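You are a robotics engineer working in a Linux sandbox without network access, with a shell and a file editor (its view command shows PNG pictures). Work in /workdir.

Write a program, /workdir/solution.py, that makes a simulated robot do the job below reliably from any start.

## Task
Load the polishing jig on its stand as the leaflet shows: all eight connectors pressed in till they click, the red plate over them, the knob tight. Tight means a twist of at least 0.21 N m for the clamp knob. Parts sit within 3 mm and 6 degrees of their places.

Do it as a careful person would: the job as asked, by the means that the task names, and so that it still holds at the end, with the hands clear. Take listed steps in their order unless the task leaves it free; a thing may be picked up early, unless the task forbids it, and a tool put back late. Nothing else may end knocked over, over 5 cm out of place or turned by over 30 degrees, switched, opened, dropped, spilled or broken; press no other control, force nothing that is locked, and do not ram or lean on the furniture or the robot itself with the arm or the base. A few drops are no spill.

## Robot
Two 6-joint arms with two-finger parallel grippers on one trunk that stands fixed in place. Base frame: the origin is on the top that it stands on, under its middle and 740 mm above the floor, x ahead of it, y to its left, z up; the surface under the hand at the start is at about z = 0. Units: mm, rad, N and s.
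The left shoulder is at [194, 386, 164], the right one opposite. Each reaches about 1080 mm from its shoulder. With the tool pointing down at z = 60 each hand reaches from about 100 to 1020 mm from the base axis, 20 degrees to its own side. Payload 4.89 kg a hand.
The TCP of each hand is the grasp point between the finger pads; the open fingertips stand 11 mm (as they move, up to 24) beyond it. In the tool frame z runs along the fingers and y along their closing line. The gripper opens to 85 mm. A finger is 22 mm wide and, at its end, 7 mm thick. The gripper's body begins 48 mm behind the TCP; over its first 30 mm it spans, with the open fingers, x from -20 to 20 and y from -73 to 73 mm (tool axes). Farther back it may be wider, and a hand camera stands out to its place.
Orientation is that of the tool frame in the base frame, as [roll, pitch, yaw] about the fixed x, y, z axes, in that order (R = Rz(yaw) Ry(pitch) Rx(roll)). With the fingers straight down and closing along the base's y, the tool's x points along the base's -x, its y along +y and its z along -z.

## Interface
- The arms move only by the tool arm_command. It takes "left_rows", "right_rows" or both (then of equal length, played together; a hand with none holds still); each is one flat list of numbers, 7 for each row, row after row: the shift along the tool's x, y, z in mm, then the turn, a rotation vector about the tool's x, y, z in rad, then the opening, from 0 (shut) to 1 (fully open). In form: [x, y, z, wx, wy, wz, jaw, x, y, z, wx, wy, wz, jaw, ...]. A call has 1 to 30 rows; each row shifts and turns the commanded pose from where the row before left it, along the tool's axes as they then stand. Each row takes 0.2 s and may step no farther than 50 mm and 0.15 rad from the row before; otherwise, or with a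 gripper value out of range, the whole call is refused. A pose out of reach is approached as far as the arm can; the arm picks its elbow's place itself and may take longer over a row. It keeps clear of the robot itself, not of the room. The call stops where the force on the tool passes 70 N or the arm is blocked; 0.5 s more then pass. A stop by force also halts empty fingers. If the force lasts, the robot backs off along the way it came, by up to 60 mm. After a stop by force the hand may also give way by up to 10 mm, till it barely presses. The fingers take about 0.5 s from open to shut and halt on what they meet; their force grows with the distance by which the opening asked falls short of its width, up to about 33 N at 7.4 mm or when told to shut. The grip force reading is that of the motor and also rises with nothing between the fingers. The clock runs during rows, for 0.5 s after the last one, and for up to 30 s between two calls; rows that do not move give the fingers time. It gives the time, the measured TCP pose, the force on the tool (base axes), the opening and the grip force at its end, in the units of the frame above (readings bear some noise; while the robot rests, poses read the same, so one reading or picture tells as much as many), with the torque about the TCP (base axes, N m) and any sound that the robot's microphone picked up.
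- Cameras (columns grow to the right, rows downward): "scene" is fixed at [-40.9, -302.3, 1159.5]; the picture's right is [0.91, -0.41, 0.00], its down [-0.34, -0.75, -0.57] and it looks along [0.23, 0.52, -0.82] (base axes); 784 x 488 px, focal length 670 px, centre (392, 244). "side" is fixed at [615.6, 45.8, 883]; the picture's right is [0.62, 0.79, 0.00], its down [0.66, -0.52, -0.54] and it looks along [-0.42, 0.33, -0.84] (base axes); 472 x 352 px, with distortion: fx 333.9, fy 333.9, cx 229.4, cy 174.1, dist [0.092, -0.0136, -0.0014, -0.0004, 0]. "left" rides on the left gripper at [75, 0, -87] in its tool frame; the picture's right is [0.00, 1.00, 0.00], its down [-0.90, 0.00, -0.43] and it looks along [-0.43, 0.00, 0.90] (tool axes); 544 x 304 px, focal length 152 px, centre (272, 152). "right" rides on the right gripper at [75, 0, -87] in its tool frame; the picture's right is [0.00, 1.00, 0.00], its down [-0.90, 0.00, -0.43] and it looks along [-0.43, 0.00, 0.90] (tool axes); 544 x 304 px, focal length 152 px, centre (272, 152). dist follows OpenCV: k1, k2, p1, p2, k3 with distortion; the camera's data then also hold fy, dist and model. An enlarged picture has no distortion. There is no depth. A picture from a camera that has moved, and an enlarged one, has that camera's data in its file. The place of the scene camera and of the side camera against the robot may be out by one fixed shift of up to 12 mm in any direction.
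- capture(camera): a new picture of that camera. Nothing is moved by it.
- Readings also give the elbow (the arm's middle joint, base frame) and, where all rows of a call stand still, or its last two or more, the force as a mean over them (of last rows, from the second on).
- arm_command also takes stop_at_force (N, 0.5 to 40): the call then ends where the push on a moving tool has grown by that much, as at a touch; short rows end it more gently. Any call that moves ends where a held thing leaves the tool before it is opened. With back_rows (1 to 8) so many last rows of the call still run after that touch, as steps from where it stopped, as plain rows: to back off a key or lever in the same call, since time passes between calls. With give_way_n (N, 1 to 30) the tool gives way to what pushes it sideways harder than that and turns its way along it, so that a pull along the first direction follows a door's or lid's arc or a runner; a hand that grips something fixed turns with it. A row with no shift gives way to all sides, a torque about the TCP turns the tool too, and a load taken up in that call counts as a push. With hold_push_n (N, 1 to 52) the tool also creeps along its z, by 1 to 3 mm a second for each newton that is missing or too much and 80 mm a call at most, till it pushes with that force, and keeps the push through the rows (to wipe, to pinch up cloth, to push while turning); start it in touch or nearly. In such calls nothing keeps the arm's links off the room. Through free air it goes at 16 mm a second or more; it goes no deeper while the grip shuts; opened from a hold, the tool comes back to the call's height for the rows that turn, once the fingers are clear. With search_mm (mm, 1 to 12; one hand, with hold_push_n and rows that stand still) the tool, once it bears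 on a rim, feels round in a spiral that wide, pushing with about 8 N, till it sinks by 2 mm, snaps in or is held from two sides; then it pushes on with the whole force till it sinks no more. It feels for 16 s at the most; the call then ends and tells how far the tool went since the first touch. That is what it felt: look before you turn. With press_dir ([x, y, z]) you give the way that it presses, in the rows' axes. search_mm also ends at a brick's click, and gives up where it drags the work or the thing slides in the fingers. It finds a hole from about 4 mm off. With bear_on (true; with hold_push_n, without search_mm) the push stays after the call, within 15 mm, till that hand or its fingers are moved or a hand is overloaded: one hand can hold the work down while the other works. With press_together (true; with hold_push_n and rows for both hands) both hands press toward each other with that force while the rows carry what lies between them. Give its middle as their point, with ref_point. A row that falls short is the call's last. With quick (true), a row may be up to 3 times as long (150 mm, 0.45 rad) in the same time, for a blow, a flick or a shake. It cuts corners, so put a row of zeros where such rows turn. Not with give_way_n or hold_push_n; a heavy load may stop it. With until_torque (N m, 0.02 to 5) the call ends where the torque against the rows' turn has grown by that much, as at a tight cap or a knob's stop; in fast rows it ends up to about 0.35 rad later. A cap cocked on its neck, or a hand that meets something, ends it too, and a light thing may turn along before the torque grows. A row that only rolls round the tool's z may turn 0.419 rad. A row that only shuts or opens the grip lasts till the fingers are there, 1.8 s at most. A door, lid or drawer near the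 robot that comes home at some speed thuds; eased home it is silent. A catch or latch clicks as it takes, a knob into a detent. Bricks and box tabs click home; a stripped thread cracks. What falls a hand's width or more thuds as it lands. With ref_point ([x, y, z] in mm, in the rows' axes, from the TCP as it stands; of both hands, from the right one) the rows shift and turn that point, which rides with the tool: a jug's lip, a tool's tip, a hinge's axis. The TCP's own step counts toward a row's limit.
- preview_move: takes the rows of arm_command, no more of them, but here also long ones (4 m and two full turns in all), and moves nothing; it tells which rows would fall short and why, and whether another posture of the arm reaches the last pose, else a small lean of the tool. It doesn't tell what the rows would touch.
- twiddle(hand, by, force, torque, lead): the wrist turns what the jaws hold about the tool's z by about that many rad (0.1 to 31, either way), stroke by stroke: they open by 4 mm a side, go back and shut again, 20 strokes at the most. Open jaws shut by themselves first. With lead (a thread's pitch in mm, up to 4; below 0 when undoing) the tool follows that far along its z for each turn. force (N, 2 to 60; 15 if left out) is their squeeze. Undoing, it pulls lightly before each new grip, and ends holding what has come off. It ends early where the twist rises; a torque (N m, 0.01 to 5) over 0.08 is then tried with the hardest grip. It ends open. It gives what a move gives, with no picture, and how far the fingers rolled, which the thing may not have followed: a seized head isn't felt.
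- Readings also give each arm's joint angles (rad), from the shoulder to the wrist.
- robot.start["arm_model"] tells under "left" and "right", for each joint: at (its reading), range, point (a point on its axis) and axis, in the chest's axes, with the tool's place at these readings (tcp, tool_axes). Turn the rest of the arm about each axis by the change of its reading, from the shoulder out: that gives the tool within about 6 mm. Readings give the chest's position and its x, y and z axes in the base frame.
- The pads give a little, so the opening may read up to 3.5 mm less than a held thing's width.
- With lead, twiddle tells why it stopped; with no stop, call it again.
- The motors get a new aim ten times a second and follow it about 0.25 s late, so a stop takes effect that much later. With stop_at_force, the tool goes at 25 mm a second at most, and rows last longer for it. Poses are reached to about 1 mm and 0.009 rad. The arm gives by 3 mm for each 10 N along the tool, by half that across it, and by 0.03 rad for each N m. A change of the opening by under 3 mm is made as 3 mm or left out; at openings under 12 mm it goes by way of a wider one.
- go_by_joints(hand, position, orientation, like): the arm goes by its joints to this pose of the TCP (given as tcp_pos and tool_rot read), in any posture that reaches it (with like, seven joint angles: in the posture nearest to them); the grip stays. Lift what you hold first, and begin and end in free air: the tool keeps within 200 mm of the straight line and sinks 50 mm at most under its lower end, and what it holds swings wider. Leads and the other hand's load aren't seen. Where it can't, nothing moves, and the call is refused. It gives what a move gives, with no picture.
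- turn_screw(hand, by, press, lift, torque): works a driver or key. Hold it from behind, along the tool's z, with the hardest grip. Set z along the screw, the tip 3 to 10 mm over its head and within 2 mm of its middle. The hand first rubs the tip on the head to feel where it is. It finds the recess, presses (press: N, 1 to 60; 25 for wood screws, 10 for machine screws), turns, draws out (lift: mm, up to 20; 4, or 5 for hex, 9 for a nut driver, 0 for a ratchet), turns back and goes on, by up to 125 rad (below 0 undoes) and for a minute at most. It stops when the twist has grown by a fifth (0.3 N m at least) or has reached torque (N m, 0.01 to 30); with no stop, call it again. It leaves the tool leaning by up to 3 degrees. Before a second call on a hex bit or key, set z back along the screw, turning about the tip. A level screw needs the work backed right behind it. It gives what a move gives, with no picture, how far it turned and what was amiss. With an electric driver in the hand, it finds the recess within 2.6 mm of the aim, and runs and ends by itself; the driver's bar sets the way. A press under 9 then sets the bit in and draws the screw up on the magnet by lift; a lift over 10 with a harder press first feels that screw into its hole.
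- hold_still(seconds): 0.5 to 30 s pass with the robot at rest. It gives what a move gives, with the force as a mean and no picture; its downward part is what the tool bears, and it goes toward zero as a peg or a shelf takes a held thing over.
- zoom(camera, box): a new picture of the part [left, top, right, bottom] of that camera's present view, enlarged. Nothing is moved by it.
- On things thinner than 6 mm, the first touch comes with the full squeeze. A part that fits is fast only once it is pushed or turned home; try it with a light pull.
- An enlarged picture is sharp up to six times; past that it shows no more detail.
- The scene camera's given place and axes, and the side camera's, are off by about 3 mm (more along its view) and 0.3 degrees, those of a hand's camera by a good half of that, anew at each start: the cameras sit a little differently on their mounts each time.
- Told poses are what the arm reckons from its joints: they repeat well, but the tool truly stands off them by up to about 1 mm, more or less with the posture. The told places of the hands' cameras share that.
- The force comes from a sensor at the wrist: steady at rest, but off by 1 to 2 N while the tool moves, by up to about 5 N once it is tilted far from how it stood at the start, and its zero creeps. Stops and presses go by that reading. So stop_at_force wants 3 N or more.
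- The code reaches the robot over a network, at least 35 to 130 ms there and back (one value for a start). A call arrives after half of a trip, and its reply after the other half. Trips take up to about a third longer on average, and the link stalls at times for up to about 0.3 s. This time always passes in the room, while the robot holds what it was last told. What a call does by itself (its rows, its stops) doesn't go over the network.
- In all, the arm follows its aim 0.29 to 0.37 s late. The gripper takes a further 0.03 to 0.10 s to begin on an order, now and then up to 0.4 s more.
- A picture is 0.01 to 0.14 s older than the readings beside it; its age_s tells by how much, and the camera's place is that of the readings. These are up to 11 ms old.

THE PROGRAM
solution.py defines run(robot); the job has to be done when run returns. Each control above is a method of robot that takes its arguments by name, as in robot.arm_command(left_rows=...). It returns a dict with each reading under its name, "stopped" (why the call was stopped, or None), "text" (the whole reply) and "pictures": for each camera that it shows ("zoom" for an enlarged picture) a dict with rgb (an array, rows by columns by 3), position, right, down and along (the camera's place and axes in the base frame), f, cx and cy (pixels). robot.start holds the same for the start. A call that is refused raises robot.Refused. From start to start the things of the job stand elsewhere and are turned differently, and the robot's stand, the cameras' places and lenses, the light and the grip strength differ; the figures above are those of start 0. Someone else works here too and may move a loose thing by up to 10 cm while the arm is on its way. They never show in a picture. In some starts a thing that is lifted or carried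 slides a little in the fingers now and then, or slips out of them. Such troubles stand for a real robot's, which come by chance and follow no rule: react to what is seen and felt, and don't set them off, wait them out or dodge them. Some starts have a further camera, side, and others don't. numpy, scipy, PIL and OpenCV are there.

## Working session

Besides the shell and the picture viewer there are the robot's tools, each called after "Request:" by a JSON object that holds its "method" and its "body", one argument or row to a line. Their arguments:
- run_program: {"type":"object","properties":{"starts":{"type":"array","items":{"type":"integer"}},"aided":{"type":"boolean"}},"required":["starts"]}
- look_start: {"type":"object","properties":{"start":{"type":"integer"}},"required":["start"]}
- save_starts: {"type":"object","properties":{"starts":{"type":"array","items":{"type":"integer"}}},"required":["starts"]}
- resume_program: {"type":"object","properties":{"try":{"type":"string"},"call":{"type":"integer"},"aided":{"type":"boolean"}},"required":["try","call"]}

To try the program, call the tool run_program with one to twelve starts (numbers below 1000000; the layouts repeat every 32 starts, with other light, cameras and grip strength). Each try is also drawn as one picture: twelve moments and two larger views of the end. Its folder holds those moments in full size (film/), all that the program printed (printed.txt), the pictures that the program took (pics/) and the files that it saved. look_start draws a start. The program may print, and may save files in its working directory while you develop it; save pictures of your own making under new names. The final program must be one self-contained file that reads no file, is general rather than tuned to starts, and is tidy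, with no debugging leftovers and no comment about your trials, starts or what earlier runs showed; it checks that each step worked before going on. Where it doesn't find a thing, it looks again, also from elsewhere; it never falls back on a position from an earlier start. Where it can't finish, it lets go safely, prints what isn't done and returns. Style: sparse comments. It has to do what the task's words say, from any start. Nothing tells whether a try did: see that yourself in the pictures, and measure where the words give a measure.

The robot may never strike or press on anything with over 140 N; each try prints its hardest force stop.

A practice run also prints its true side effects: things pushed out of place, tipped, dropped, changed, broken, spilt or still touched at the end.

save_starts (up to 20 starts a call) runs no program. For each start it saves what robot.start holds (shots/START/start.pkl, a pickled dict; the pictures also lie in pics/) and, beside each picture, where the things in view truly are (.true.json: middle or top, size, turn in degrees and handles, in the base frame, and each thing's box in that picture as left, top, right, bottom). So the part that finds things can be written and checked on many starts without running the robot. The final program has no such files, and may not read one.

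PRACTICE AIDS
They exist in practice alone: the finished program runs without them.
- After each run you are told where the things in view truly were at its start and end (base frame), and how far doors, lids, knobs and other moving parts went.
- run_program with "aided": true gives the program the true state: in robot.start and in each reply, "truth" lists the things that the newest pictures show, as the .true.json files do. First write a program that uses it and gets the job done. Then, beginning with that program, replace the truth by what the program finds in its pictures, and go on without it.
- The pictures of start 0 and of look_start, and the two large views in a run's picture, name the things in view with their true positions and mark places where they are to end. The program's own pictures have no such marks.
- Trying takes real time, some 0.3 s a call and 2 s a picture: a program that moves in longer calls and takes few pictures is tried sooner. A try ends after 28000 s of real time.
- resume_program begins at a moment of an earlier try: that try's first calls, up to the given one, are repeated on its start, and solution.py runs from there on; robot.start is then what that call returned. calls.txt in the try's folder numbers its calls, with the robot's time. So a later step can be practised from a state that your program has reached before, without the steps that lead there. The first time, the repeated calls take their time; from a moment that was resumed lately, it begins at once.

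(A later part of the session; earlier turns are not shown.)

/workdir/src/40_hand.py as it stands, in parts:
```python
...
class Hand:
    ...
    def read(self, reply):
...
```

```bash
cd /workdir && n=$(grep -n "WEDGE 0.12" runs/020_start25/log.txt | cut -d: -f1); sed -n "$n,$((n+75))p" runs/020_start25/log.txt | cut -c1-150
```

```text
WEDGE 0.12
. 258.1 l [297.2 377.2 147.6] f [0.60 0.00 0.00] tq [0.01 0.09 0.00] w 8.0 
. 261.5 l [297.0 377.3 85.1] f [-0.30 0.10 -0.60] tq [0.00 -0.05 -0.01] w 8.0 
. 262.4 l [297.0 377.5 82.1] f [0.00 0.20 -0.30] tq [0.00 -0.01 -0.01] w 8.0 
. 263.3 l [297.6 376.7 81.5] f [-2.60 0.70 7.00] tq [0.01 0.10 0.00] w 8.0 
. 264.2 l [297.5 376.8 78.7] f [-3.00 0.10 6.10] tq [-0.08 0.10 0.02] w 8.0 
. 265.2 l [297.7 376.9 78.1] f [-4.30 -0.10 12.1] tq [-0.13 0.15 0.03] w 8.0 
. 266.1 l [297.6 376.9 78.1] f [-2.10 1.00 13.5] tq [-0.11 0.11 0.05] w 8.0 
. 267.0 l [297.6 376.9 78.1] f [-2.20 1.00 13.5] tq [-0.11 0.06 0.05] w 8.0 
. 268.1 l [297.7 377.0 78.1] f [0.10 0.80 -0.30] tq [-0.08 -0.04 0.03] w 8.0 
  pressed 0.0 0.0 left [0.25 -0.34 5.46] []
. 269.1 l [297.7 376.8 78.1] f [-4.00 3.30 8.50] tq [0.00 0.11 0.05] w 8.0 
. 270.0 l [297.8 377.1 77.3] f [-5.00 -0.20 15.1] tq [-0.06 0.10 0.04] w 8.0 
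. 270.9 l [297.7 376.9 76.6] f [-4.90 -0.10 22.3] tq [-0.01 0.05 0.02] w 8.0 
. 271.9 l [298.3 377.3 74.0] f [-2.70 1.50 20.1] tq [0.05 0.09 0.04] w 8.0 
. 272.8 l [298.3 377.3 74.0] f [-2.00 0.60 24.6] tq [0.11 0.06 0.05] w 8.0 
. 273.7 l [298.3 377.3 74.0] f [-1.70 1.00 24.5] tq [0.04 0.09 0.05] w 8.0 
. 274.6 l [298.3 377.3 74.0] f [-2.00 1.00 24.3] tq [0.06 0.02 0.07] w 8.0 
. 275.6 l [298.3 377.3 73.9] f [-1.70 1.00 24.0] tq [0.06 0.07 0.06] w 8.0 
. 276.5 l [298.3 377.3 73.9] f [-1.40 0.80 24.0] tq [0.09 0.09 0.07] w 8.0 
SETBACK load_connector the left arm can't reach down far enough
. 278.8 l [290.7 377.2 138.4] f [0.10 0.00 -4.10] tq [-0.14 0.03 -0.03] w 8.0 
. 284.8 l [279.9 197.6 146.9] f [0.10 0.10 -3.70] tq [0.14 0.03 -0.01] w 8.0 
. 285.9 l [279.9 197.7 146.9] f [0.11 0.13 -3.61] tq [0.07 0.04 -0.01] w 8.0 
! 288.2 l [280.7 197.3 118.7] f [0.10 -0.60 -2.20] tq [0.20 -0.05 -0.02] w 8.0 {'stopped': "row 8 (left hand): FORCE on the row's line, as far along a
. 289.1 l [280.8 197.4 118.4] f [-0.40 -0.60 1.20] tq [0.15 -0.24 -0.04] w 8.0 
. 290.0 l [280.6 197.4 117.9] f [-0.60 0.00 3.60] tq [0.00 -0.35 -0.04] w 8.0 
. 291.0 l [280.8 197.2 117.7] f [-0.40 0.10 4.70] tq [0.03 -0.36 -0.02] w 8.0 
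. 291.9 l [280.8 197.2 117.7] f [-0.60 0.00 4.30] tq [0.05 -0.38 -0.02] w 8.0 
. 292.8 l [279.7 197.4 118.3] f [-0.80 0.10 -1.50] tq [0.11 -0.18 -0.01] w 8.0 
. 293.9 l [279.9 197.3 117.5] f [-0.52 0.16 -0.69] tq [0.01 -0.08 -0.01] w 14.0 
. 295.5 l [280.0 197.5 143.1] f [0.20 0.40 -1.10] tq [-0.04 0.03 -0.03] w 14.0 
. 296.4 l [279.9 197.6 149.8] f [-0.30 0.20 -0.50] tq [-0.02 -0.06 -0.02] w 14.0 
. 297.7 l [279.7 197.4 199.6] f [0.40 0.70 -0.50] tq [-0.08 0.06 -0.03] w 14.0 
STEP load_connector 297.7
. 301.2 l [340.4 217.0 300.1] f [-0.30 0.50 0.10] tq [-0.08 -0.06 -0.01] w 14.0 
. 302.3 l [340.3 217.0 300.1] f [-0.37 0.43 -0.04] tq [-0.09 -0.08 0.00] w 14.0 
. 303.6 l [340.3 217.0 300.1] f [-0.37 0.47 -0.06] tq [-0.05 -0.12 0.00] w 14.0 
  match holder 25 [307.5 241.4 0.9 y86.2 t0.0] sc 0.50 n 209
. 306.4 l [342.2 214.0 300.0] f [-0.50 0.30 -0.10] tq [-0.03 -0.06 -0.01] w 14.0 
. 307.4 l [342.2 214.0 300.0] f [-0.58 0.35 -0.06] tq [-0.03 -0.07 -0.02] w 14.0 
. 308.8 l [342.2 214.0 300.0] f [-0.58 0.34 -0.06] tq [-0.04 -0.10 -0.01] w 14.0 
  match holder 27 [307.5 241.5 0.6 y86.2 t0.0] sc 0.52 n 197
. 312.7 r [629.9 -284.9 318.9] f [-0.40 0.20 -0.20] tq [0.00 -0.08 0.00] w 85.2 
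. 316.8 l [317.1 -195.0 299.7] f [0.30 0.30 0.10] tq [-0.03 0.05 -0.01] w 14.0 
. 317.9 l [317.2 -194.8 299.9] f [0.30 0.32 0.08] tq [-0.07 0.05 0.00] w 14.0 
. 319.2 l [317.2 -194.8 299.9] f [0.29 0.33 0.10] tq [-0.03 0.03 0.00] w 14.0 
  match holder 29 [300.7 -182.2 -0.0 y2.0 t0.0] sc 0.24 n 239
. 320.6 l [317.2 -194.8 299.9] f [0.31 0.31 0.08] tq [-0.07 0.03 -0.01] w 14.0 
  match holder 30 [297.4 -69.7 0.5 y1.4 t0.0] sc 0.30 n 160
. 323.0 l [320.0 -103.4 299.8] f [-0.20 0.00 -0.30] tq [0.01 -0.05 -0.02] w 14.0 
. 324.1 l [320.1 -103.4 299.7] f [-0.16 -0.09 -0.51] tq [0.04 0.00 -0.02] w 14.0 
. 325.4 l [320.1 -103.4 299.7] f [-0.14 -0.02 -0.55] tq [-0.02 0.00 -0.02] w 14.0 
  match holder 32 [296.8 -68.7 0.0 y0.6 t0.0] sc 0.27 n 202
. 326.7 l [320.1 -103.4 299.7] f [-0.14 -0.04 -0.51] tq [0.02 -0.05 -0.01] w 14.0 
  match holder 33 [236.7 -126.8 -0.8 y92.2 t0.0] sc 0.13 n 216
. 331.9 l [348.2 394.1 299.3] f [0.00 0.60 0.00] tq [-0.06 -0.01 0.00] w 14.0 
. 333.4 l [348.7 394.2 299.4] f [-0.13 0.09 -0.18] tq [0.02 -0.04 0.00] w 85.2 
. 334.5 l [348.7 394.2 299.4] f [-0.17 -0.09 -0.32] tq [0.01 -0.01 -0.01] w 85.2 
. 337.9 l [340.2 216.5 299.7] f [0.20 0.30 0.20] tq [-0.04 0.02 -0.01] w 85.2 
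. 338.9 l [340.2 216.5 299.6] f [-0.07 0.29 0.12] tq [-0.02 -0.04 -0.01] w 85.2 
. 340.2 l [340.2 216.5 299.6] f [-0.06 0.26 0.13] tq [-0.03 0.01 -0.01] w 85.2 
  match holder 36 [307.4 241.4 0.8 y86.2 t0.0] sc 0.52 n 202
. 344.2 l [317.7 -100.8 299.5] f [-0.60 0.80 0.40] tq [-0.09 -0.07 0.00] w 85.2 
. 345.3 l [317.8 -100.6 299.5] f [-0.40 0.63 0.42] tq [-0.08 -0.05 0.00] w 85.2 
. 346.6 l [317.8 -100.6 299.5] f [-0.44 0.66 0.45] tq [-0.06 -0.05 -0.01] w 85.2 
  match holder 38 [297.1 -68.7 0.5 y0.7 t0.0] sc 0.26 n 222
. 348.0 l [317.8 -100.6 299.5] f [-0.43 0.64 0.45] tq [-0.08 -0.07 -0.01] w 85.2 
  match holder 39 [232.1 -127.0 -0.6 y91.8 t0.0] sc 0.13 n 221
. 350.3 l [309.6 -212.0 299.6] f [0.10 -0.20 -1.00] tq [0.02 0.03 -0.01] w 85.2 
. 351.4 l [309.7 -212.0 299.6] f [0.00 0.29 -0.68] tq [-0.07 0.04 -0.01] w 85.2 
. 352.7 l [309.7 -212.0 299.7] f [-0.03 0.28 -0.69] tq [0.01 0.01 -0.01] w 85.2 
  match holder 41 [300.5 -181.4 -0.1 y2.3 t0.0] sc 0.22 n 231
. 354.1 l [309.7 -212.0 299.6] f [-0.07 0.29 -0.70] tq [0.01 0.01 0.00] w 85.2 
  match holder 42 [237.4 -124.9 -0.3 y91.9 t0.0] sc 0.17 n 144
. 359.9 l [342.2 214.1 300.2] f [-0.20 -0.50 -0.10] tq [0.08 -0.03 0.00] w 85.2 
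```

```bash
cd /workdir && n=$(grep -n "STEP load_connector 566" runs/020_start25/log.txt | cut -d: -f1); sed -n "$n,$((n+42))p" runs/020_start25/log.txt | cut -c1-150; echo ...; n=$(grep -n "STEP load_connector 834" runs/020_start25/log.txt | cut -d: -f1); sed -n "$n,$((n+110))p" runs/020_start25/log.txt | grep -A32 "gripped" | cut -c1-150
```

```text
STEP load_connector 566.0
PLAN left None 0 -> 4 2 hold 0 lean 0.0 cost 0.04 0.12
. 578.0 l [152.1 194.9 147.3] f [-0.60 0.30 0.30] tq [-0.02 -0.08 0.00] w 14.4 
. 579.0 l [151.8 195.0 147.6] f [-0.15 0.26 -0.10] tq [0.03 0.00 0.02] w 14.4 
  stray again 94 [150.0 194.9 10.8 y-3.4 t0.0] sc 0.29 n 90 true [0.03 0.14 -2.32] yaw -2 tilt 3
. 580.1 l [151.8 195.0 147.6] f [-0.16 0.27 -0.13] tq [0.02 -0.02 0.02] w 14.4 
. 581.0 l [151.8 195.0 147.6] f [-0.20 0.20 0.00] tq [-0.03 -0.02 0.02] w 14.4 
. 585.5 l [152.0 195.0 56.1] f [-0.60 0.60 0.00] tq [-0.08 -0.09 0.00] w 14.4 
. 586.5 l [151.2 194.6 52.5] f [-0.20 -0.30 -0.10] tq [0.03 -0.03 0.00] w 14.4 
. 587.6 l [151.0 194.4 52.4] f [-0.62 -0.35 0.30] tq [0.01 0.01 -0.06] w 8.0 
. 588.7 l [151.1 194.4 52.4] f [-0.87 -0.53 0.18] tq [-0.01 -0.05 -0.05] w 8.0 
  gripped 8.0 [0.4 0.0 41.6 y-0.2 t0.1]
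. 590.4 l [151.2 195.0 63.4] f [-0.30 -0.20 -4.50] tq [-0.12 -0.03 -0.01] w 8.0 
. 592.1 l [151.1 194.8 148.3] f [0.20 -0.20 -4.30] tq [-0.10 0.04 -0.01] w 8.0 
. 598.9 l [285.5 339.9 147.7] f [0.10 -0.20 -3.80] tq [0.14 0.09 0.00] w 8.0 
. 601.2 l [299.8 381.1 147.2] f [-0.40 -0.40 -3.90] tq [0.04 0.05 0.00] w 8.0 
. 602.3 l [299.8 381.1 147.2] f [-0.47 -0.43 -3.96] tq [0.03 0.03 0.00] w 8.0 
  match jig 95 [301.6 422.0 22.2 y89.7 t0.0] sc 0.14 n 332
. 604.1 l [299.9 381.0 182.5] f [-0.20 -0.30 -4.00] tq [0.04 0.10 0.00] w 8.0 
. 611.0 l [188.9 217.4 181.9] f [-0.40 0.70 -3.90] tq [-0.16 -0.16 -0.01] w 8.0 
. 613.3 l [151.5 193.6 147.5] f [0.20 -0.10 -3.20] tq [-0.11 0.03 0.01] w 8.0 
. 614.4 l [151.6 193.7 147.6] f [0.14 -0.07 -3.27] tq [-0.10 0.01 0.01] w 8.0 
. 618.5 l [151.3 193.5 64.8] f [-0.40 -0.80 -3.30] tq [-0.01 -0.06 0.02] w 8.0 
. 619.5 l [152.1 194.1 61.6] f [-0.50 -0.30 -3.00] tq [-0.03 0.00 -0.01] w 8.0 
. 620.4 l [151.9 193.8 59.0] f [-0.40 -0.90 -1.60] tq [-0.04 -0.06 0.00] w 8.0 
. 621.3 l [151.8 194.3 57.2] f [-1.50 -1.10 -1.80] tq [-0.04 -0.26 -0.03] w 8.0 
. 622.2 l [151.7 194.0 54.3] f [0.10 -1.20 -1.20] tq [0.01 0.02 0.00] w 8.0 
. 623.1 l [151.4 193.7 52.8] f [0.20 -0.70 -0.70] tq [-0.01 0.06 0.01] w 8.0 
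. 624.1 l [151.4 193.7 52.8] f [-1.40 1.40 6.40] tq [0.00 0.11 0.00] w 8.0 
. 625.0 l [151.4 193.6 52.8] f [-1.20 1.00 6.40] tq [0.04 0.13 0.00] w 8.0 
. 625.9 l [151.4 193.7 52.9] f [0.80 -0.30 -2.60] tq [0.00 0.06 0.00] w 8.0 
. 627.1 l [151.4 193.7 53.0] f [0.23 -0.09 -0.71] tq [0.00 0.04 0.00] w 14.0 
. 628.6 l [151.5 193.6 77.3] f [-0.10 0.30 -0.30] tq [-0.04 0.01 -0.01] w 14.0 
. 629.9 l [151.2 193.8 149.9] f [-0.70 0.10 -0.40] tq [-0.02 -0.09 0.00] w 14.0 
. 631.2 l [152.0 193.4 200.2] f [-0.20 0.80 -0.60] tq [-0.13 -0.03 -0.02] w 14.0 
. 637.8 l [376.5 420.2 300.0] f [-0.60 0.50 0.20] tq [-0.07 -0.09 -0.01] w 14.0 
. 638.8 l [376.3 420.1 300.0] f [-0.61 0.48 -0.03] tq [-0.07 -0.08 -0.01] w 14.0 
. 642.2 l [237.1 190.1 299.3] f [-0.40 0.60 -0.70] tq [-0.08 -0.05 0.00] w 14.0 
. 643.3 l [237.3 190.2 299.4] f [-0.21 0.39 -0.83] tq [-0.02 -0.02 0.01] w 14.0 
. 647.9 l [395.1 621.3 300.3] f [0.20 -0.20 -0.30] tq [0.02 0.02 0.00] w 14.0 
. 649.0 l [395.1 621.1 300.4] f [0.22 -0.30 -0.42] tq [0.03 0.01 -0.01] w 14.0 
TUMBLED jig [96, 97, 98] [300.7 420.2 20.0] [313.0 451.1 4.1 y5.1 t15.4] sc 0.08 n 337 true [-168.4 -214.5 -3.33] yaw -8 tilt 0
. 660.1 l [191.2 160.8 300.0] f [-0.50 -0.10 -0.20] tq [0.01 -0.05 0.00] w 14.0 
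...
  gripped 8.8 [1.8 0.0 41.9 y-89.8 t5.7]
. 891.1 l [302.4 460.2 87.7] f [-0.50 0.70 -3.90] tq [0.05 -0.23 0.06] w 9.2 
. 892.5 l [301.7 460.2 147.8] f [-0.80 -0.50 -4.40] tq [0.21 -0.12 -0.02] w 9.2 
. 894.1 l [262.1 420.5 147.5] f [-0.40 0.50 -4.20] tq [0.08 -0.05 0.01] w 9.2 
. 895.2 l [262.2 420.6 147.5] f [-0.28 0.32 -4.31] tq [0.15 -0.06 -0.01] w 9.2 
  match jig 132 [300.3 417.5 23.0 y-90.2 t0.0] sc 0.18 n 557
. 897.0 l [261.8 421.1 181.5] f [1.50 1.20 -7.70] tq [0.51 -0.35 0.12] w 9.2 
. 898.6 l [302.4 460.1 148.2] f [-0.90 -0.50 -2.80] tq [0.21 -0.14 0.00] w 9.2 
. 899.7 l [302.3 460.0 148.2] f [-0.66 -0.49 -3.13] tq [0.19 -0.11 0.01] w 9.2 
. 902.8 l [302.1 460.4 87.8] f [-0.50 0.80 -2.80] tq [-0.01 -0.16 0.04] w 9.2 
. 903.8 l [302.2 460.3 85.5] f [-0.30 0.40 -1.60] tq [0.02 -0.09 0.01] w 9.2 
. 904.7 l [302.3 460.2 82.8] f [0.30 0.50 -1.70] tq [0.00 0.01 0.01] w 9.2 
. 905.6 l [302.4 459.2 80.0] f [-0.60 -0.60 -0.70] tq [-0.04 0.04 0.03] w 9.2 
. 906.5 l [302.4 459.4 80.0] f [-0.50 -4.20 6.00] tq [-0.15 0.07 0.04] w 9.2 
. 907.5 l [302.2 459.4 76.9] f [-0.50 0.00 -1.60] tq [-0.02 -0.14 0.04] w 9.2 
. 908.4 l [302.4 459.5 76.5] f [-1.50 -0.80 3.20] tq [-0.03 -0.03 0.05] w 9.2 
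. 909.3 l [302.4 459.5 76.4] f [-2.50 -1.10 6.30] tq [-0.07 -0.03 0.03] w 9.2 
. 910.3 l [302.4 459.5 76.4] f [-2.10 -1.10 5.90] tq [-0.07 0.00 0.04] w 9.2 
. 911.2 l [302.7 458.7 76.7] f [-0.20 1.40 0.10] tq [-0.02 0.00 0.02] w 9.2 
. 912.3 l [303.0 458.9 75.8] f [-0.37 0.78 0.25] tq [-0.08 -0.09 0.02] w 14.0 
. 913.8 l [302.4 458.4 101.2] f [-0.30 0.00 -0.10] tq [0.01 -0.04 -0.04] w 14.0 
. 915.0 l [302.5 458.5 149.8] f [0.00 -0.20 -0.20] tq [0.04 -0.01 -0.01] w 14.0 
. 916.3 l [302.5 458.4 199.5] f [-0.30 0.50 -0.90] tq [-0.06 -0.04 -0.02] w 14.0 
. 922.8 l [375.4 420.4 299.5] f [-0.40 0.00 -0.20] tq [0.01 -0.06 -0.01] w 14.0 
. 923.9 l [375.3 420.4 299.5] f [-0.48 0.14 -0.11] tq [0.00 -0.04 -0.01] w 14.0 
. 927.3 l [236.1 189.6 300.2] f [-0.30 0.00 0.10] tq [0.01 -0.02 -0.01] w 14.0 
. 928.4 l [236.1 189.7 300.3] f [-0.17 -0.13 0.14] tq [0.06 0.02 -0.01] w 14.0 
. 933.4 l [235.6 651.3 300.4] f [0.00 -0.20 -0.10] tq [0.04 -0.01 -0.01] w 14.0 
. 934.5 l [235.6 651.1 300.5] f [-0.01 -0.20 -0.13] tq [0.01 -0.04 -0.01] w 14.0 
TUMBLED jig [133, 134, 135] [299.7 420.1 20.0] [301.0 419.5 22.9 y89.4 t0.2] sc 0.64 n 737 true [-1.00 0.62 -1.45] yaw 1 tilt 0
FOUND jig [301.0 419.5 22.9 y-90.6 t0.0]
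SETBACK load_connector the jig has moved
. 940.9 l [235.6 651.1 300.5] f [-0.03 -0.20 -0.12] tq [0.05 0.00 -0.01] w 14.0 
--
  gripped 9.2 [1.9 0.0 41.2 y-90.1 t5.4]
. 1000.5 l [302.3 460.7 88.1] f [-2.70 -0.20 -4.60] tq [0.20 0.08 -0.24] w 9.2 
```

```bash
cd /workdir && grep -h -c "snap" runs/*/log.txt | paste -sd+ | bc; for f in runs/*/log.txt; do awk -v f=$f '/^STEP/{step=$2} /pressed on|pushed/{ if ($0 !~ /snap/) print f, NR, $0 }' $f; done | cut -c1-160 | head -30; grep -ho "'heard': [^}]*" runs/*/log.txt | sed 's/[0-9.]\+/N/g' | sort | uniq -c | sort -rn | head
```

```text
runs/016_start12/log.txt 431   pressed on [4.27 0.15 4.35] []
runs/018_start3/log.txt 258   pressed on [-0.38 1.95 -5.37] []
runs/018_start3/log.txt 465   pressed on [0.24 4.14 91.1] []
runs/018_start3/log.txt 480   pressed on [0.74 -0.56 -7.30] []
runs/018_start3/log.txt 496   pushed [0.75 -0.15 -8.97] []
runs/018_start4/log.txt 393   pressed on [0.60 0.30 1.73] []
runs/018_start4/log.txt 411   pushed [0.34 0.04 -1.50] []
    254 'heard': 'snap'
     21 'heard': 'thud'
      9 'heard': 'snap', 'hardest press of base, trunk or arm so f': 'N N', 'stops so far': N
      1 'heard': 'thud', 'hardest press of base, trunk or arm so f': 'N N', 'stops so far': N
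      1 'heard': 'snap', 'stopped in row N (right hand)': 'it sank and bears again, or is held from two sides; the commanded pose is now the measured one'
      1 'heard': 'pop'bash: bc: command not found
```

```bash
cd /workdir && sed -n 372,415p runs/018_start4/log.txt | cut -c1-130; echo; grep -E "pressed|pushed|STEP" runs/018_start4/log.txt | tail -22 | cut -c1-100; echo; sed -n 238,260p runs/018_start3/log.txt | cut -c1-130; grep -n -B12 -A3 "'pop'" runs/*/log.txt | cut -c1-150
```

```text
  match jig 37 [198.1 -197.4 22.5 y-44.8 t0.0] sc 0.96 n 540
. 440.2 r [195.7 -159.2 147.6] f [0.10 -0.12 0.18] tq [0.05 0.00 0.00] w 8.8 
  in hand connector 38 [0.92 -0.09 -0.28 0.02 0.92 0.00] 0.9 62 true [-0.12 -0.02 -0.56] yaw -0 tilt 0
. 441.2 r [197.1 -159.5 147.4] f [0.30 -0.50 -0.20] tq [0.07 0.03 0.02] w 8.8 
. 444.5 r [196.1 -159.1 84.0] f [-0.20 -0.10 0.40] tq [0.01 -0.04 0.03] w 8.8 
. 445.6 r [195.9 -159.1 80.9] f [-0.20 -0.30 0.10] tq [0.06 -0.03 -0.01] w 8.8 
. 446.4 r [196.0 -159.1 79.2] f [-0.50 -1.10 4.50] tq [-0.05 0.02 0.01] w 8.8 
. 447.3 r [196.0 -159.2 78.0] f [-1.80 -1.60 8.60] tq [-0.06 0.00 -0.01] w 8.8 
. 448.2 r [196.0 -159.5 77.0] f [-2.70 -2.50 13.2] tq [-0.06 0.04 0.01] w 8.8 
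. 449.1 r [196.0 -159.5 77.0] f [-2.70 -2.60 13.1] tq [-0.05 0.02 0.00] w 8.8 
. 450.0 r [196.0 -159.5 77.0] f [-2.90 -2.50 12.9] tq [-0.07 0.00 0.00] w 8.8 
. 451.0 r [195.9 -160.0 77.0] f [0.10 1.30 0.90] tq [0.07 0.03 0.03] w 8.8 
  pressed 0.0 0.0 left [-0.40 -0.40 4.93] []
. 451.9 r [195.9 -159.9 77.0] f [-1.90 -1.20 9.60] tq [-0.03 0.05 0.02] w 8.8 
. 452.8 r [196.2 -160.0 76.4] f [-3.20 -2.60 16.3] tq [-0.08 0.11 0.02] w 8.8 
. 453.7 r [196.4 -159.3 75.3] f [-1.50 -3.40 21.2] tq [-0.04 0.05 0.00] w 8.8 
. 454.6 r [196.6 -159.1 74.8] f [-2.90 -1.90 26.2] tq [0.04 0.05 -0.01] w 8.8 
. 455.4 r [197.0 -159.0 74.1] f [-3.70 -2.30 28.1] tq [0.06 0.02 0.00] w 8.8 
. 456.3 r [197.0 -158.9 73.9] f [-1.40 -2.20 29.0] tq [0.01 -0.04 0.00] w 8.8 
. 457.2 r [197.0 -158.8 73.8] f [-1.40 -2.30 28.8] tq [0.03 -0.05 0.00] w 8.8 
. 458.5 r [197.2 -159.0 73.9] f [0.50 -1.70 1.00] tq [0.14 -0.06 0.05] w 8.8 
  pressed on [0.60 0.30 1.73] []
. 459.6 r [197.2 -158.9 73.8] f [0.10 -0.48 0.25] tq [0.04 0.00 0.01] w 14.1 
. 461.1 r [197.0 -159.0 99.0] f [-0.20 -0.10 -0.10] tq [0.01 -0.04 0.00] w 14.1 
. 462.4 r [196.7 -159.2 149.9] f [-0.30 -0.10 0.40] tq [0.03 -0.04 -0.01] w 14.1 
PLAN right None 6 -> None 6 hold 0 lean 0.0 cost 0.0 0.0
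. 464.0 r [198.1 -157.7 188.1] f [0.50 -0.90 0.10] tq [0.13 0.03 0.00] w 14.1 
. 465.1 r [198.1 -157.7 188.0] f [0.51 -0.79 0.07] tq [0.07 0.04 -0.01] w 0.0 
. 466.2 r [198.1 -157.7 188.0] f [0.54 -0.80 0.08] tq [0.11 0.06 0.00] w 0.0 
. 469.6 r [198.0 -157.8 118.5] f [0.90 -0.30 0.30] tq [0.03 0.11 -0.01] w 0.0 
. 470.7 r [197.9 -157.8 115.0] f [0.00 -0.60 0.60] tq [0.05 0.00 0.02] w 0.0 
. 471.6 r [198.0 -157.6 112.5] f [-0.40 -1.00 2.80] tq [0.09 -0.03 0.01] w 0.0 
. 472.5 r [198.0 -157.6 112.3] f [-1.60 -2.00 9.50] tq [0.05 0.02 0.00] w 0.0 
. 473.4 r [198.1 -157.4 112.1] f [0.50 -3.20 17.0] tq [0.06 0.02 0.02] w 0.0 
. 474.3 r [198.1 -157.3 111.6] f [-1.00 -4.40 25.4] tq [-0.01 0.09 0.02] w 0.0 
. 475.1 r [198.2 -157.4 111.5] f [-3.00 -3.70 34.2] tq [0.06 0.08 0.01] w 0.0 
. 476.0 r [198.3 -157.4 111.4] f [-4.90 -5.10 42.8] tq [0.03 0.09 0.01] w 0.0 
. 476.9 r [198.3 -157.4 111.3] f [-3.60 -2.60 47.3] tq [0.11 0.05 0.01] w 0.0 
. 478.6 r [198.0 -157.2 111.9] f [-0.50 -1.60 6.70] tq [0.10 0.07 0.02] w 0.0 
  pushed [0.34 0.04 -1.50] []
. 479.7 r [197.6 -157.3 149.4] f [-0.30 0.20 -0.70] tq [-0.06 -0.06 0.00] w 0.0 
STEP load_plate 479.7
. 482.2 l [480.1 286.5 320.0] f [-1.10 -0.20 -0.20] tq [0.05 -0.19 0.01] w 85.1 
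. 486.4 r [95.5 147.6 300.1] f [0.60 -0.80 0.30] tq [0.11 0.04 0.02] w 0.0 

  pressed 0.0 0.0 left [-0.03 0.54 3.50] []
  pressed on [0.37 0.84 -0.30] ['snap']
STEP load_connector 242.0
  pressed 0.0 0.0 left [0.19 -0.14 -0.62] ['snap']
STEP load_connector 278.7
  pressed 0.0 0.0 left [-0.26 0.25 8.42] []
  pressed 0.0 0.0 left [-0.05 -0.33 -0.48] ['snap']
STEP load_connector 330.9
  pressed 0.0 0.0 left [-0.21 0.07 0.99] ['snap']
STEP load_connector 368.8
  pressed 0.0 0.0 left [0.13 -0.04 3.16] []
  pressed on [0.43 0.16 0.56] ['snap']
STEP load_connector 409.8
  pressed 0.0 0.0 left [-0.40 -0.40 4.93] []
  pressed on [0.60 0.30 1.73] []
  pushed [0.34 0.04 -1.50] []
STEP load_plate 479.7
  pressed 0.0 0.0 left [0.79 -1.20 26.6] []
  pressed 0.0 0.0 left [0.74 -0.83 26.1] []
  pressed 0.9 0.0 left [-0.85 -1.15 23.4] []
  pressed 0.45 0.78 left [-0.46 -1.05 2.31] []
STEP load_plate 615.8

. 320.7 l [250.2 512.2 147.6] f [-0.20 -0.40 -0.20] tq [0.08 -0.02 -0.01] w 8.1 
. 324.0 l [251.0 512.2 85.4] f [-0.30 0.00 0.00] tq [0.00 -0.03 0.01] w 8.1 
. 325.1 l [251.3 512.5 82.4] f [-0.60 -0.30 0.00] tq [0.04 -0.07 0.02] w 8.1 
. 326.0 l [251.3 512.6 80.4] f [-0.80 -0.60 3.30] tq [0.00 0.00 0.01] w 8.1 
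. 326.9 l [251.3 512.9 79.1] f [-1.40 -1.70 8.20] tq [-0.01 0.00 0.01] w 8.1 
. 327.9 l [251.4 512.8 78.2] f [-2.00 -2.90 11.7] tq [-0.04 0.01 0.00] w 8.1 
. 328.8 l [251.4 512.8 78.2] f [-2.10 -2.80 11.7] tq [-0.06 0.00 0.01] w 8.1 
. 329.7 l [251.4 512.7 77.9] f [-1.10 -1.40 13.3] tq [0.03 -0.01 0.00] w 8.1 
. 330.6 l [251.4 512.7 77.9] f [-1.10 -1.30 13.5] tq [0.01 -0.04 0.01] w 8.1 
. 331.5 l [251.4 512.7 77.8] f [-1.00 -1.30 13.4] tq [0.01 0.00 0.01] w 8.1 
. 332.6 l [251.5 513.0 77.8] f [-2.20 -2.30 0.80] tq [-0.02 -0.03 0.01] w 8.1 
  pressed 0.0 0.0 left [0.12 0.55 4.63] []
. 333.5 l [251.4 513.0 77.8] f [-2.20 -2.80 9.20] tq [-0.08 0.00 0.01] w 8.1 
. 334.4 l [251.9 513.7 77.3] f [-2.70 -3.10 15.7] tq [-0.07 -0.01 0.02] w 8.1 
. 335.4 l [251.7 514.0 76.4] f [-1.70 -1.50 20.8] tq [0.00 -0.01 0.03] w 8.1 
. 336.3 l [251.5 514.3 73.9] f [-1.90 -1.10 20.8] tq [-0.07 0.07 0.02] w 8.1 
. 337.2 l [251.3 514.3 71.7] f [-2.20 -2.10 24.4] tq [-0.04 0.01 0.05] w 8.1 
. 338.1 l [251.1 514.4 70.8] f [-2.20 -2.80 26.0] tq [-0.09 0.04 0.05] w 8.1 
. 339.0 l [250.9 514.1 67.8] f [-0.50 -0.20 22.8] tq [-0.02 -0.03 0.02] w 8.1 
. 340.3 l [251.0 514.1 67.7] f [-0.40 -0.70 0.30] tq [0.13 -0.04 0.05] w 8.1 
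  pressed on [-0.38 1.95 -5.37] []
. 342.1 l [251.0 514.1 67.7] f [-0.44 -0.26 -0.01] tq [0.04 -0.05 0.02] w 13.9 
. 343.6 l [251.1 514.4 92.5] f [-0.40 -0.20 -0.70] tq [0.03 -0.04 0.00] w 13.9 
runs/020_start25/log.txt-998-PLAN left None 3 -> 6 1 hold 2 lean -0.1 cost 0.13 0.13
runs/020_start25/log.txt-999-. 1524.7 l [301.6 461.5 147.0] f [-0.40 0.20 0.60] tq [0.00 -0.06 0.00] w 14.0 
runs/020_start25/log.txt-1000-. 1525.8 l [301.7 461.5 147.3] f [-0.50 0.24 0.46] tq [0.00 -0.06 0.00] w 14.0 
runs/020_start25/log.txt-1001-  stray again 212 [293.8 458.7 36.7 y90.3 t0.0] sc 0.25 n 106 true [7.19 0.35 -1.24] yaw -1 tilt 4
runs/020_start25/log.txt-1002-. 1527.5 l [301.8 461.5 147.2] f [-0.49 0.21 0.48] tq [-0.01 -0.09 0.01] w 16.8 
runs/020_start25/log.txt-1003-. 1528.4 l [301.8 461.5 147.2] f [-0.40 0.20 0.60] tq [-0.01 -0.06 0.02] w 16.8 
runs/020_start25/log.txt-1004-. 1532.0 l [302.8 461.2 83.0] f [-0.30 -0.30 0.50] tq [0.05 -0.03 0.00] w 16.8 
runs/020_start25/log.txt-1005-. 1532.9 l [302.6 461.1 78.6] f [-0.40 -0.10 -0.30] tq [0.04 -0.03 0.02] w 16.8 
runs/020_start25/log.txt-1006-. 1534.4 l [302.3 461.0 78.4] f [-0.37 -0.14 -0.30] tq [0.10 0.00 0.01] w 9.2 
runs/020_start25/log.txt-1007-. 1535.5 l [302.3 461.0 78.4] f [-0.62 -0.17 -0.47] tq [0.05 0.00 0.01] w 9.2 
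runs/020_start25/log.txt-1008-  gripped 9.2 [1.6 0.0 41.7 y-90.0 t5.4]
runs/020_start25/log.txt-1009-. 1537.0 l [302.4 460.8 90.8] f [0.90 0.10 -3.80] tq [0.08 -0.08 0.10] w 9.2 
runs/020_start25/log.txt:1010:! 1538.4 l [301.9 460.8 147.8] f [-0.70 0.00 -3.80] tq [0.16 -0.10 -0.04] w 9.2 {'heard': 'pop'}
runs/020_start25/log.txt-1011-. 1540.0 l [262.9 420.2 147.7] f [-0.40 0.40 -3.40] tq [0.12 -0.05 0.01] w 9.2 
runs/020_start25/log.txt-1012-. 1541.1 l [262.9 420.4 147.7] f [-0.05 0.28 -3.63] tq [0.09 0.01 0.00] w 9.2 
runs/020_start25/log.txt-1013-  match jig 213 [300.3 417.6 23.2 y-90.3 t0.0] sc 0.18 n 556
```

```bash
cd /workdir && ls runs/018_start4 runs/018_start4/film | head -40; tail -5 runs/018_start4/printed.txt; grep -E "pushed" runs/*/log.txt | cut -c1-120; ls runs/018_start4/pics | tail -5
```

```text
runs/018_start4:
calls.txt
film
film.png
log.txt
pics
printed.txt
shots.pkl
solution.py
states.pkl

runs/018_start4/film:
00_0s.png
01_35s.png
02_72s.png
03_93s.png
04_131s.png
05_193s.png
06_268s.png
07_381s.png
08_505s.png
09_591s.png
10_640s.png
11_658s.png
Stopped, as the plate can't be found. Not done: the red plate over them, the knob tight.
runs/018_start3/log.txt:  pushed [0.95 -0.12 -4.86] ['snap']
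runs/018_start3/log.txt:  pushed [0.75 -0.15 -8.97] []
runs/018_start4/log.txt:  pushed [0.34 0.04 -1.50] []
619_scene.png
625_left.json
625_left.png
626_scene.json
626_scene.png
```

```bash
cd /workdir && cat > tools/snaps.py <<'E'
import re,sys,glob
for f in sorted(glob.glob('/workdir/runs/0[12]*/log.txt')):
    L=open(f).read().split('\n'); out=[]
    for i,l in enumerate(L):
        if "'heard': 'snap'" in l:
            fs=[]
            for m in L[max(0,i-8):i]:
                g=re.search(r'\] f \[(\S+) (\S+) (\S+)\]',m)
                if g: fs.append(tuple(map(float,g.groups())))
            b=max(fs,key=lambda x:x[2])
            out.append(f"{b[2]:.0f}/{(b[0]**2+b[1]**2)**.5:.0f}")
    if len(out)>3: print(f.split('/')[3],*out)
E
python3 tools/snaps.py; n=$(grep -n "pushed \[0.95" runs/018_start3/log.txt | cut -d: -f1); sed -n "$((n-9)),${n}p" runs/018_start3/log.txt | cut -c1-120
```

```text
. 357.9 l [254.2 510.7 110.6] f [-1.80 -2.60 8.30] tq [0.06 -0.03 0.01] w 0.0 
. 358.8 l [254.4 510.6 110.4] f [-1.80 -2.00 16.3] tq [0.08 -0.03 0.01] w 0.0 
. 359.7 l [254.6 510.9 110.2] f [-0.80 -5.30 25.4] tq [0.00 -0.04 0.07] w 0.0 
. 360.6 l [254.7 510.8 110.1] f [-0.80 -5.00 32.9] tq [0.04 0.00 -0.01] w 0.0 
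. 361.5 l [254.9 510.8 110.0] f [-1.80 -6.90 41.5] tq [0.00 0.06 0.00] w 0.0 
. 362.4 l [255.1 510.7 109.9] f [-1.20 -5.20 46.3] tq [0.05 0.06 -0.01] w 0.0 
. 363.3 l [255.3 510.5 109.6] f [-1.50 -5.70 49.3] tq [0.05 0.06 0.00] w 0.0 
! 364.2 l [254.8 509.9 108.5] f [-1.70 -2.60 46.3] tq [0.08 -0.01 0.01] w 0.0 {'heard': 'snap'}
. 366.0 l [255.1 509.8 109.0] f [-1.40 -0.70 1.60] tq [0.01 -0.09 0.00] w 0.0 
  pushed [0.95 -0.12 -4.86] ['snap']Traceback (most recent call last):
  File "/workdir/tools/snaps.py", line 10, in <module>
    b=max(fs,key=lambda x:x[2])
ValueError: max() iterable argument is empty
```

```bash
cd /workdir && sed -i 's/b=max(fs,key=lambda x:x\[2\])/b=max(fs,key=lambda x:x[2],default=(0,0,0))/' tools/snaps.py && python3 tools/snaps.py
```

```text
012_start1 0/0 -0/1 0/0 -0/1
013_start1 13/4 9/2 20/5 21/3 17/2 18/3 7/2 12/4
015_start11 21/2 9/3 21/2 14/3 8/3 12/1 9/2 18/1
015_start14 12/2 22/2 9/2 11/2 21/3 9/2 14/4 13/2
015_start18 10/1 9/3 15/3 15/4 16/4 17/1 13/3 21/3
015_start7 14/2 11/3 16/3 14/3 21/4 10/3 17/4 13/2
016_start0 10/1 12/3 14/3 8/1 10/1 16/2 8/2 10/2
016_start12 15/1 20/4 16/4 21/4 21/2 16/3 17/4 1/1
016_start20 13/2 15/3 15/4 15/6 16/2 15/2 9/0 19/2
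016_start22 17/4 16/2 15/2 15/4 11/2 27/2 13/3
016_start26 22/3 16/3 13/2 20/2
016_start28 15/3 14/1 15/2 16/4 20/5 17/2 24/2 8/3
016_start30 22/1 11/1 16/2 17/4 10/3 26/2 14/3 10/3
016_start4 17/5 16/5 14/1 6/2 20/2 10/4 9/3 12/4
016_start7 12/3 14/1 17/2 13/3 23/4 10/3 16/3 12/2
017_start17 21/3 11/2 11/4 13/3 16/4 9/2 16/4 8/3
017_start3 12/2 15/2 8/1 14/2
017_start7 11/2 13/2 16/4 12/2 23/3 9/2 16/4
017_start9 15/1 8/2 13/3 14/2 18/3 16/4 23/3 20/1
018_start1 14/4 10/3 20/3 20/3 17/5 15/3 8/2 14/3
018_start12 17/5 15/4 20/5 18/2 22/4 19/4 17/5 19/2
018_start3 12/2 21/1 9/3 14/2 49/6 21/3 13/2 19/2
018_start4 17/3 17/5 15/0 8/2 12/2 10/3 13/2
018_start5 18/2 11/2 12/1 17/3 14/2 10/3 21/3
018_start6 14/2 14/2 21/2 16/3 26/4 13/3 20/2
018_start7 12/2 13/2 17/2 13/3 22/3 13/4 16/3 10/2
020_start0 10/2 11/1 7/3 14/2 9/1 16/1 7/1 11/2
020_start1 15/3 8/2 20/5 21/4 16/4 16/5 8/2 13/3
020_start10 8/0 14/2 17/2 15/2 10/1 10/4 9/2 11/4
020_start13 21/3 9/2 16/1 20/2 14/2 9/3 11/1 20/3
020_start15 14/1 10/1 27/4 18/2 9/1 28/4 14/1 16/4
020_start18 9/3 8/2 16/3 15/4 14/4 17/1 13/3 19/4
020_start25 26/5 23/4 10/3 0/0
020_start5 19/3 17/2 10/3 10/4 21/2 13/4 14/2
020_start7 11/2 12/4 23/4 14/4 17/5 23/3 17/4 11/2
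```

```bash
cd /workdir && cat tools/lib.py tools/t_tum0.py tools/pics.py | cut -c1-220; grep -h TUMBLED runs/020_start*/log.txt | wc -l; for s in 0 1 5 8 10 13 15 18; do grep -A1 -E "^STEP" runs/020_start$s/log.txt >/dev/null; awk -v s=$s '/^STEP/{first=1} /^TUMBLED/{ if(first) print s, $0; first=0}' runs/020_start$s/log.txt | head -7 | cut -c1-160; done
```

```text
import sys,pickle,glob,json,time,os; sys.path.insert(0,'/workdir/tools')
for _f in sorted(glob.glob('/workdir/src/*.py')): exec(compile(open(_f).read(),_f,'exec'))
from geo import tile
np.set_printoptions(suppress=True,linewidth=200,precision=2)
NAMES={'eight-port jig':'jig','hold-down plate':'plate','clamp knob':'knob','connector holder':'holder'}
def truth(s):
    T={};con=set();leaf=set()
    for f in glob.glob(f'/workdir/shots/{s}/pics/*.true.json'):
        for t in json.load(open(f))['things']:
            if t['name'] in NAMES: T[NAMES[t['name']]]=(*t['centre'][:2],t['yaw'])
            if t['name']=='unpolished connector': con.add((*t['centre'][:2],t['yaw']))
    if 'holder' not in T and len(con)==8: T['holder']=tuple(np.mean(list(con),0))
    return T
def draw(v,shape,T,others=(),sc=1,im=None):
    e=Edges(v,shape,T,others,.8); im=cv2.resize(v.rgb,None,fx=sc,fy=sc) if im is None else im
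    if not len(e.points): return im
    o,c=e.peaks()
    for p,k,oo in zip(e.pixels,c,o): cv2.circle(im,tuple(np.round((p*sc-.5)*8).astype(int)),6,(255,255,0) if k and abs(oo)<1.2 else (255,0,255),-1,cv2.LINE_AA,3)
    return im
def shots(run):
    out=[]
    with open(glob.glob(f'/workdir/runs/{run}*')[0]+'/shots.pkl','rb') as f:
        while True:
            try: out.append(pickle.load(f))
            except EOFError: return out
def sview(c): return View(c,c['frame'])
def note(*a): pass
def true_held(*a): return ''
def loadall(path):
    out=[]
    with open(path,'rb') as f:
        while True:
            try: out.append(pickle.load(f))
            except EOFError: return out
class _R: pass
def job_at(run,k):
    start,st=loadall(f'/workdir/runs/{run}/states.pkl')[k]; rb=_R(); rb.start=start; j=Job(rb)
    for a,v in st['job'].items(): setattr(j,a,v)
    j.map_room(); j.active=next((h for h in j.hands if h.name==st['active']),None); return j
def V(c): return View(c,c['frame'],[(gripper(round(c['w'])),c['tcp']@SIDEWAYS)])
def overlay(sights,T):
    row=[]
    for s in sights:
        im=s.view.rgb.copy(); d=beyond(s.view,s.pixels.reshape(-1,2),T).reshape(304,544); im[np.abs(d)<.2]=(255,255,0)
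        c=s.view.project(apply(T,[0,0,27.5])); row.append(cv2.resize(cv2.getRectSubPix(im,(200,200),tuple(map(float,c))),None,fx=2,fy=2))
    return np.hstack(row)
from lib import *
S=loadall('/workdir/runs/018_start2/shots.pkl'); j=job_at('018_start2',-1)
for n in (8,13,16,18,28,30,38): print(n,S[n]['frame'][:3,3])
for ns in ((8,13,16),(8,13),(13,16),(8,),(13,)):
    t=time.time(); vs=[V(S[n]) for n in ns]
    f=fit_tumbled(vs,PARTS['jig'],np.array([230,580,0]),j.things()); print(ns,apply(f.T,[0,0,34.5]),np.degrees([yaw_of(f.T),tilt_of(f.T)]),f.score,f.count,time.time()-t)
"""pics.py RUN n n n ... : tiles shots"""
from lib import *
S=shots(sys.argv[1]+'/../'+sys.argv[1]) if 0 else None
S=[]
with open(f'/workdir/runs/{sys.argv[1]}/shots.pkl','rb') as f:
    while True:
        try: S.append(pickle.load(f))
        except EOFError: break
ims=[]
for n in map(int,sys.argv[2:]):
    im=S[n]['rgb'].copy(); cv2.putText(im,str(n),(4,20),0,.7,(255,255,0),2); ims.append(im)
while len(ims)%3: ims.append(ims[0]*0)
cv2.imwrite('/workdir/out/t.png',np.vstack([np.hstack(ims[i:i+3]) for i in range(0,len(ims),3)])[...,::-1])
89
0 TUMBLED jig [7, 8, 9] [297.0 349.4 20.0] [297.5 423.1 7.1 y94.4 t1.2] sc 0.34 n 402 true [-4.29 40.2 -3.64] yaw 1 tilt 3
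0 TUMBLED jig [15, 16, 17] [298.8 346.7 20.0] [297.2 350.4 30.1 y120.2 t0.3] sc 0.97 n 552 true [-1.04 -1.26 -1.59] yaw -0 tilt 0
0 TUMBLED plate [56, 57, 58] [322.1 329.0 20.0] [385.7 355.7 21.4 y-11.7 t22.7] sc 0.70 n 366 true [-0.79 -0.92 -0.56] yaw -1 tilt 24
0 TUMBLED knob [67, 68, 69] [300.2 320.5 20.0] [332.9 315.2 67.6 y-17.9 t41.3] sc 0.76 n 117 true [-1.36 -1.39 -1.14] yaw -40 tilt 40
0 TUMBLED knob [70, 71, 72] [332.9 315.2 20.0] [332.1 315.2 65.8 y-6.2 t37.5] sc 0.56 n 138 true [-1.41 -1.35 0.30] yaw -52 tilt 40
1 TUMBLED jig [14, 15, 16] [300.4 -80.2 20.0] [277.5 -24.0 15.0 y116.1 t34.3] sc 0.21 n 401 true [-29.6 61.2 10.5] yaw -45 tilt 17
1 TUMBLED jig [23, 24, 25] [284.2 -26.3 20.0] [288.7 -31.4 28.6 y81.5 t0.2] sc 0.95 n 540 true [-0.63 0.38 -0.15] yaw -1 tilt 0
1 TUMBLED knob [80, 81, 82] [299.2 -80.0 20.0] [299.3 -79.4 111.1 y-19.4 t2.1] sc 0.96 n 110 true [0.40 -0.88 -6.07] yaw 38 tilt 0
1 TUMBLED knob [83, 84, 85] [299.3 -79.4 20.0] [299.5 -79.3 111.2 y-20.3 t1.6] sc 0.99 n 108 true [0.39 -0.96 -6.22] yaw 39 tilt 0
1 TUMBLED knob [86, 87, 88] [299.5 -79.3 20.0] [299.6 -79.4 111.8 y8.9 t1.2] sc 1.00 n 132 true [0.55 -0.78 -6.81] yaw 10 tilt 0
1 TUMBLED knob [89, 90, 91] [299.6 -79.4 20.0] [299.4 -79.4 111.0 y-5.1 t1.3] sc 0.96 n 112 true [0.55 -0.86 -5.97] yaw 24 tilt 0
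1 TUMBLED knob [92, 93, 94] [299.4 -79.4 20.0] [299.5 -79.4 111.0 y-5.4 t1.3] sc 0.98 n 111 true [0.41 -0.86 -5.99] yaw 24 tilt 0
5 TUMBLED jig [8, 9, 10] [251.1 485.1 20.0] [250.7 479.0 29.1 y79.6 t0.1] sc 0.95 n 555 true [0.27 -0.88 -0.61] yaw 0 tilt 0
8 TUMBLED jig [8, 9, 10] [277.5 530.6 20.0] [307.1 570.4 14.5 y136.8 t14.4] sc 0.99 n 543 true [0.06 0.61 0.09] yaw 0 tilt 14
8 TUMBLED jig [13, 14, 15] [300.4 417.0 20.0] [299.9 420.1 22.5 y0.3 t0.3] sc 0.49 n 702 true [-0.01 -0.28 -1.05] yaw 90 tilt 0
10 TUMBLED jig [9, 10, 11] [222.5 555.6 20.0] [204.2 574.0 17.1 y1.2 t18.4] sc 0.98 n 655 true [0.06 0.06 -0.85] yaw -0 tilt 18
10 TUMBLED jig [14, 15, 16] [254.0 482.1 20.0] [252.8 521.5 26.1 y85.7 t21.3] sc 0.17 n 451 true [1.38 64.0 -4.23] yaw -39 tilt 16
10 TUMBLED plate [56, 57, 58] [282.7 530.0 20.0] [281.5 579.5 17.2 y-14.4 t18.4] sc 0.92 n 322 true [-0.51 -0.98 -1.63] yaw 43 tilt 17
10 TUMBLED plate [61, 62, 63] [266.5 497.2 20.0] [284.9 523.7 52.1 y-13.2 t46.3] sc 0.97 n 299 true [-0.31 -0.58 -0.70] yaw 34 tilt 46
10 TUMBLED knob [72, 73, 74] [252.8 470.1 20.0] [250.9 470.5 111.6 y17.6 t5.3] sc 0.85 n 110 true [0.34 -0.59 -6.60] yaw 50 tilt 0
10 TUMBLED knob [75, 76, 77] [250.9 470.5 20.0] [250.9 470.3 111.3 y18.8 t5.1] sc 0.83 n 109 true [0.41 -0.42 -6.39] yaw 49 tilt 0
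10 TUMBLED knob [78, 79, 80] [250.9 470.3 20.0] [250.5 470.1 111.2 y17.0 t4.1] sc 0.88 n 103 true [0.38 -0.44 -6.22] yaw 51 tilt 0
13 TUMBLED knob [151, 152, 153] [300.2 419.4 20.0] [288.4 363.5 57.7 y-4.5 t79.0] sc 0.28 n 85 true [217.8 95.3 -49.6] yaw -34 tilt 0
13 TUMBLED knob [157, 158, 159] [505.3 448.0 20.0] [505.5 448.1 27.2 y-52.4 t3.2] sc 0.92 n 85 true [1.04 0.83 -7.18] yaw 13 tilt 0
13 TUMBLED knob [160, 161, 162] [505.5 448.1 20.0] [506.0 448.1 27.0 y-25.1 t5.4] sc 0.86 n 79 true [0.97 0.96 -7.01] yaw -14 tilt 0
13 TUMBLED knob [163, 164, 165] [506.0 448.1 20.0] [506.2 448.1 27.0 y13.7 t6.5] sc 0.85 n 82 true [0.90 0.77 -7.11] yaw -53 tilt 0
13 TUMBLED knob [166, 167, 168] [506.2 448.1 20.0] [505.2 447.8 27.7 y-19.6 t1.9] sc 0.90 n 88 true [0.98 0.90 -7.75] yaw -19 tilt 0
13 TUMBLED knob [169, 170, 171] [505.2 447.8 20.0] [504.7 448.3 -0.2 y-28.7 t0.9] sc 0.83 n 128 true [1.11 0.69 0.23] yaw -10 tilt 0
13 TUMBLED knob [174, 175, 176] [300.1 421.0 20.0] [319.2 495.7 54.5 y-0.8 t82.1] sc 0.49 n 51 true [73.8 -53.8 -38.1] yaw 79 tilt 90
15 TUMBLED jig [7, 8, 9] [317.3 672.4 20.0] [316.0 667.8 0.6 y165.1 t0.2] sc 0.96 n 538 true [0.08 -0.67 -1.13] yaw -0 tilt 0
15 TUMBLED plate [51, 52, 53] [316.6 487.7 20.0] [321.6 490.2 41.2 y6.9 t47.5] sc 0.87 n 260 true [11.9 4.90 11.2] yaw -50 tilt 47
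15 TUMBLED plate [54, 55, 56] [321.6 490.2 20.0] [318.9 488.8 38.2 y6.8 t47.3] sc 0.91 n 284 true [-0.36 0.07 -0.64] yaw -50 tilt 47
15 TUMBLED plate [59, 60, 61] [306.3 480.5 20.0] [403.7 493.0 20.0 y-19.4 t0.4] sc 1.00 n 381 true [-0.77 0.08 -20.0] yaw -90 tilt 180
15 TUMBLED plate [64, 65, 66] [404.0 493.0 20.0] [403.8 492.7 19.3 y-19.3 t1.1] sc 1.00 n 387 true [-0.99 0.21 -19.3] yaw -90 tilt 180
15 TUMBLED plate [69, 70, 71] [403.9 493.0 20.0] [403.9 492.7 19.3 y-19.4 t1.0] sc 1.00 n 388 true [-1.12 0.26 -19.3] yaw -90 tilt 180
15 TUMBLED plate [74, 75, 76] [404.0 492.9 20.0] [403.7 492.7 19.5 y-19.5 t1.0] sc 1.00 n 389 true [-0.87 0.19 -19.5] yaw -89 tilt 180
18 TUMBLED plate [42, 43, 44] [301.0 -79.3 20.0] [363.4 -86.7 46.3 y19.5 t37.2] sc 0.30 n 274 true [-0.99 -1.94 -4.05] yaw 37 tilt 64
```

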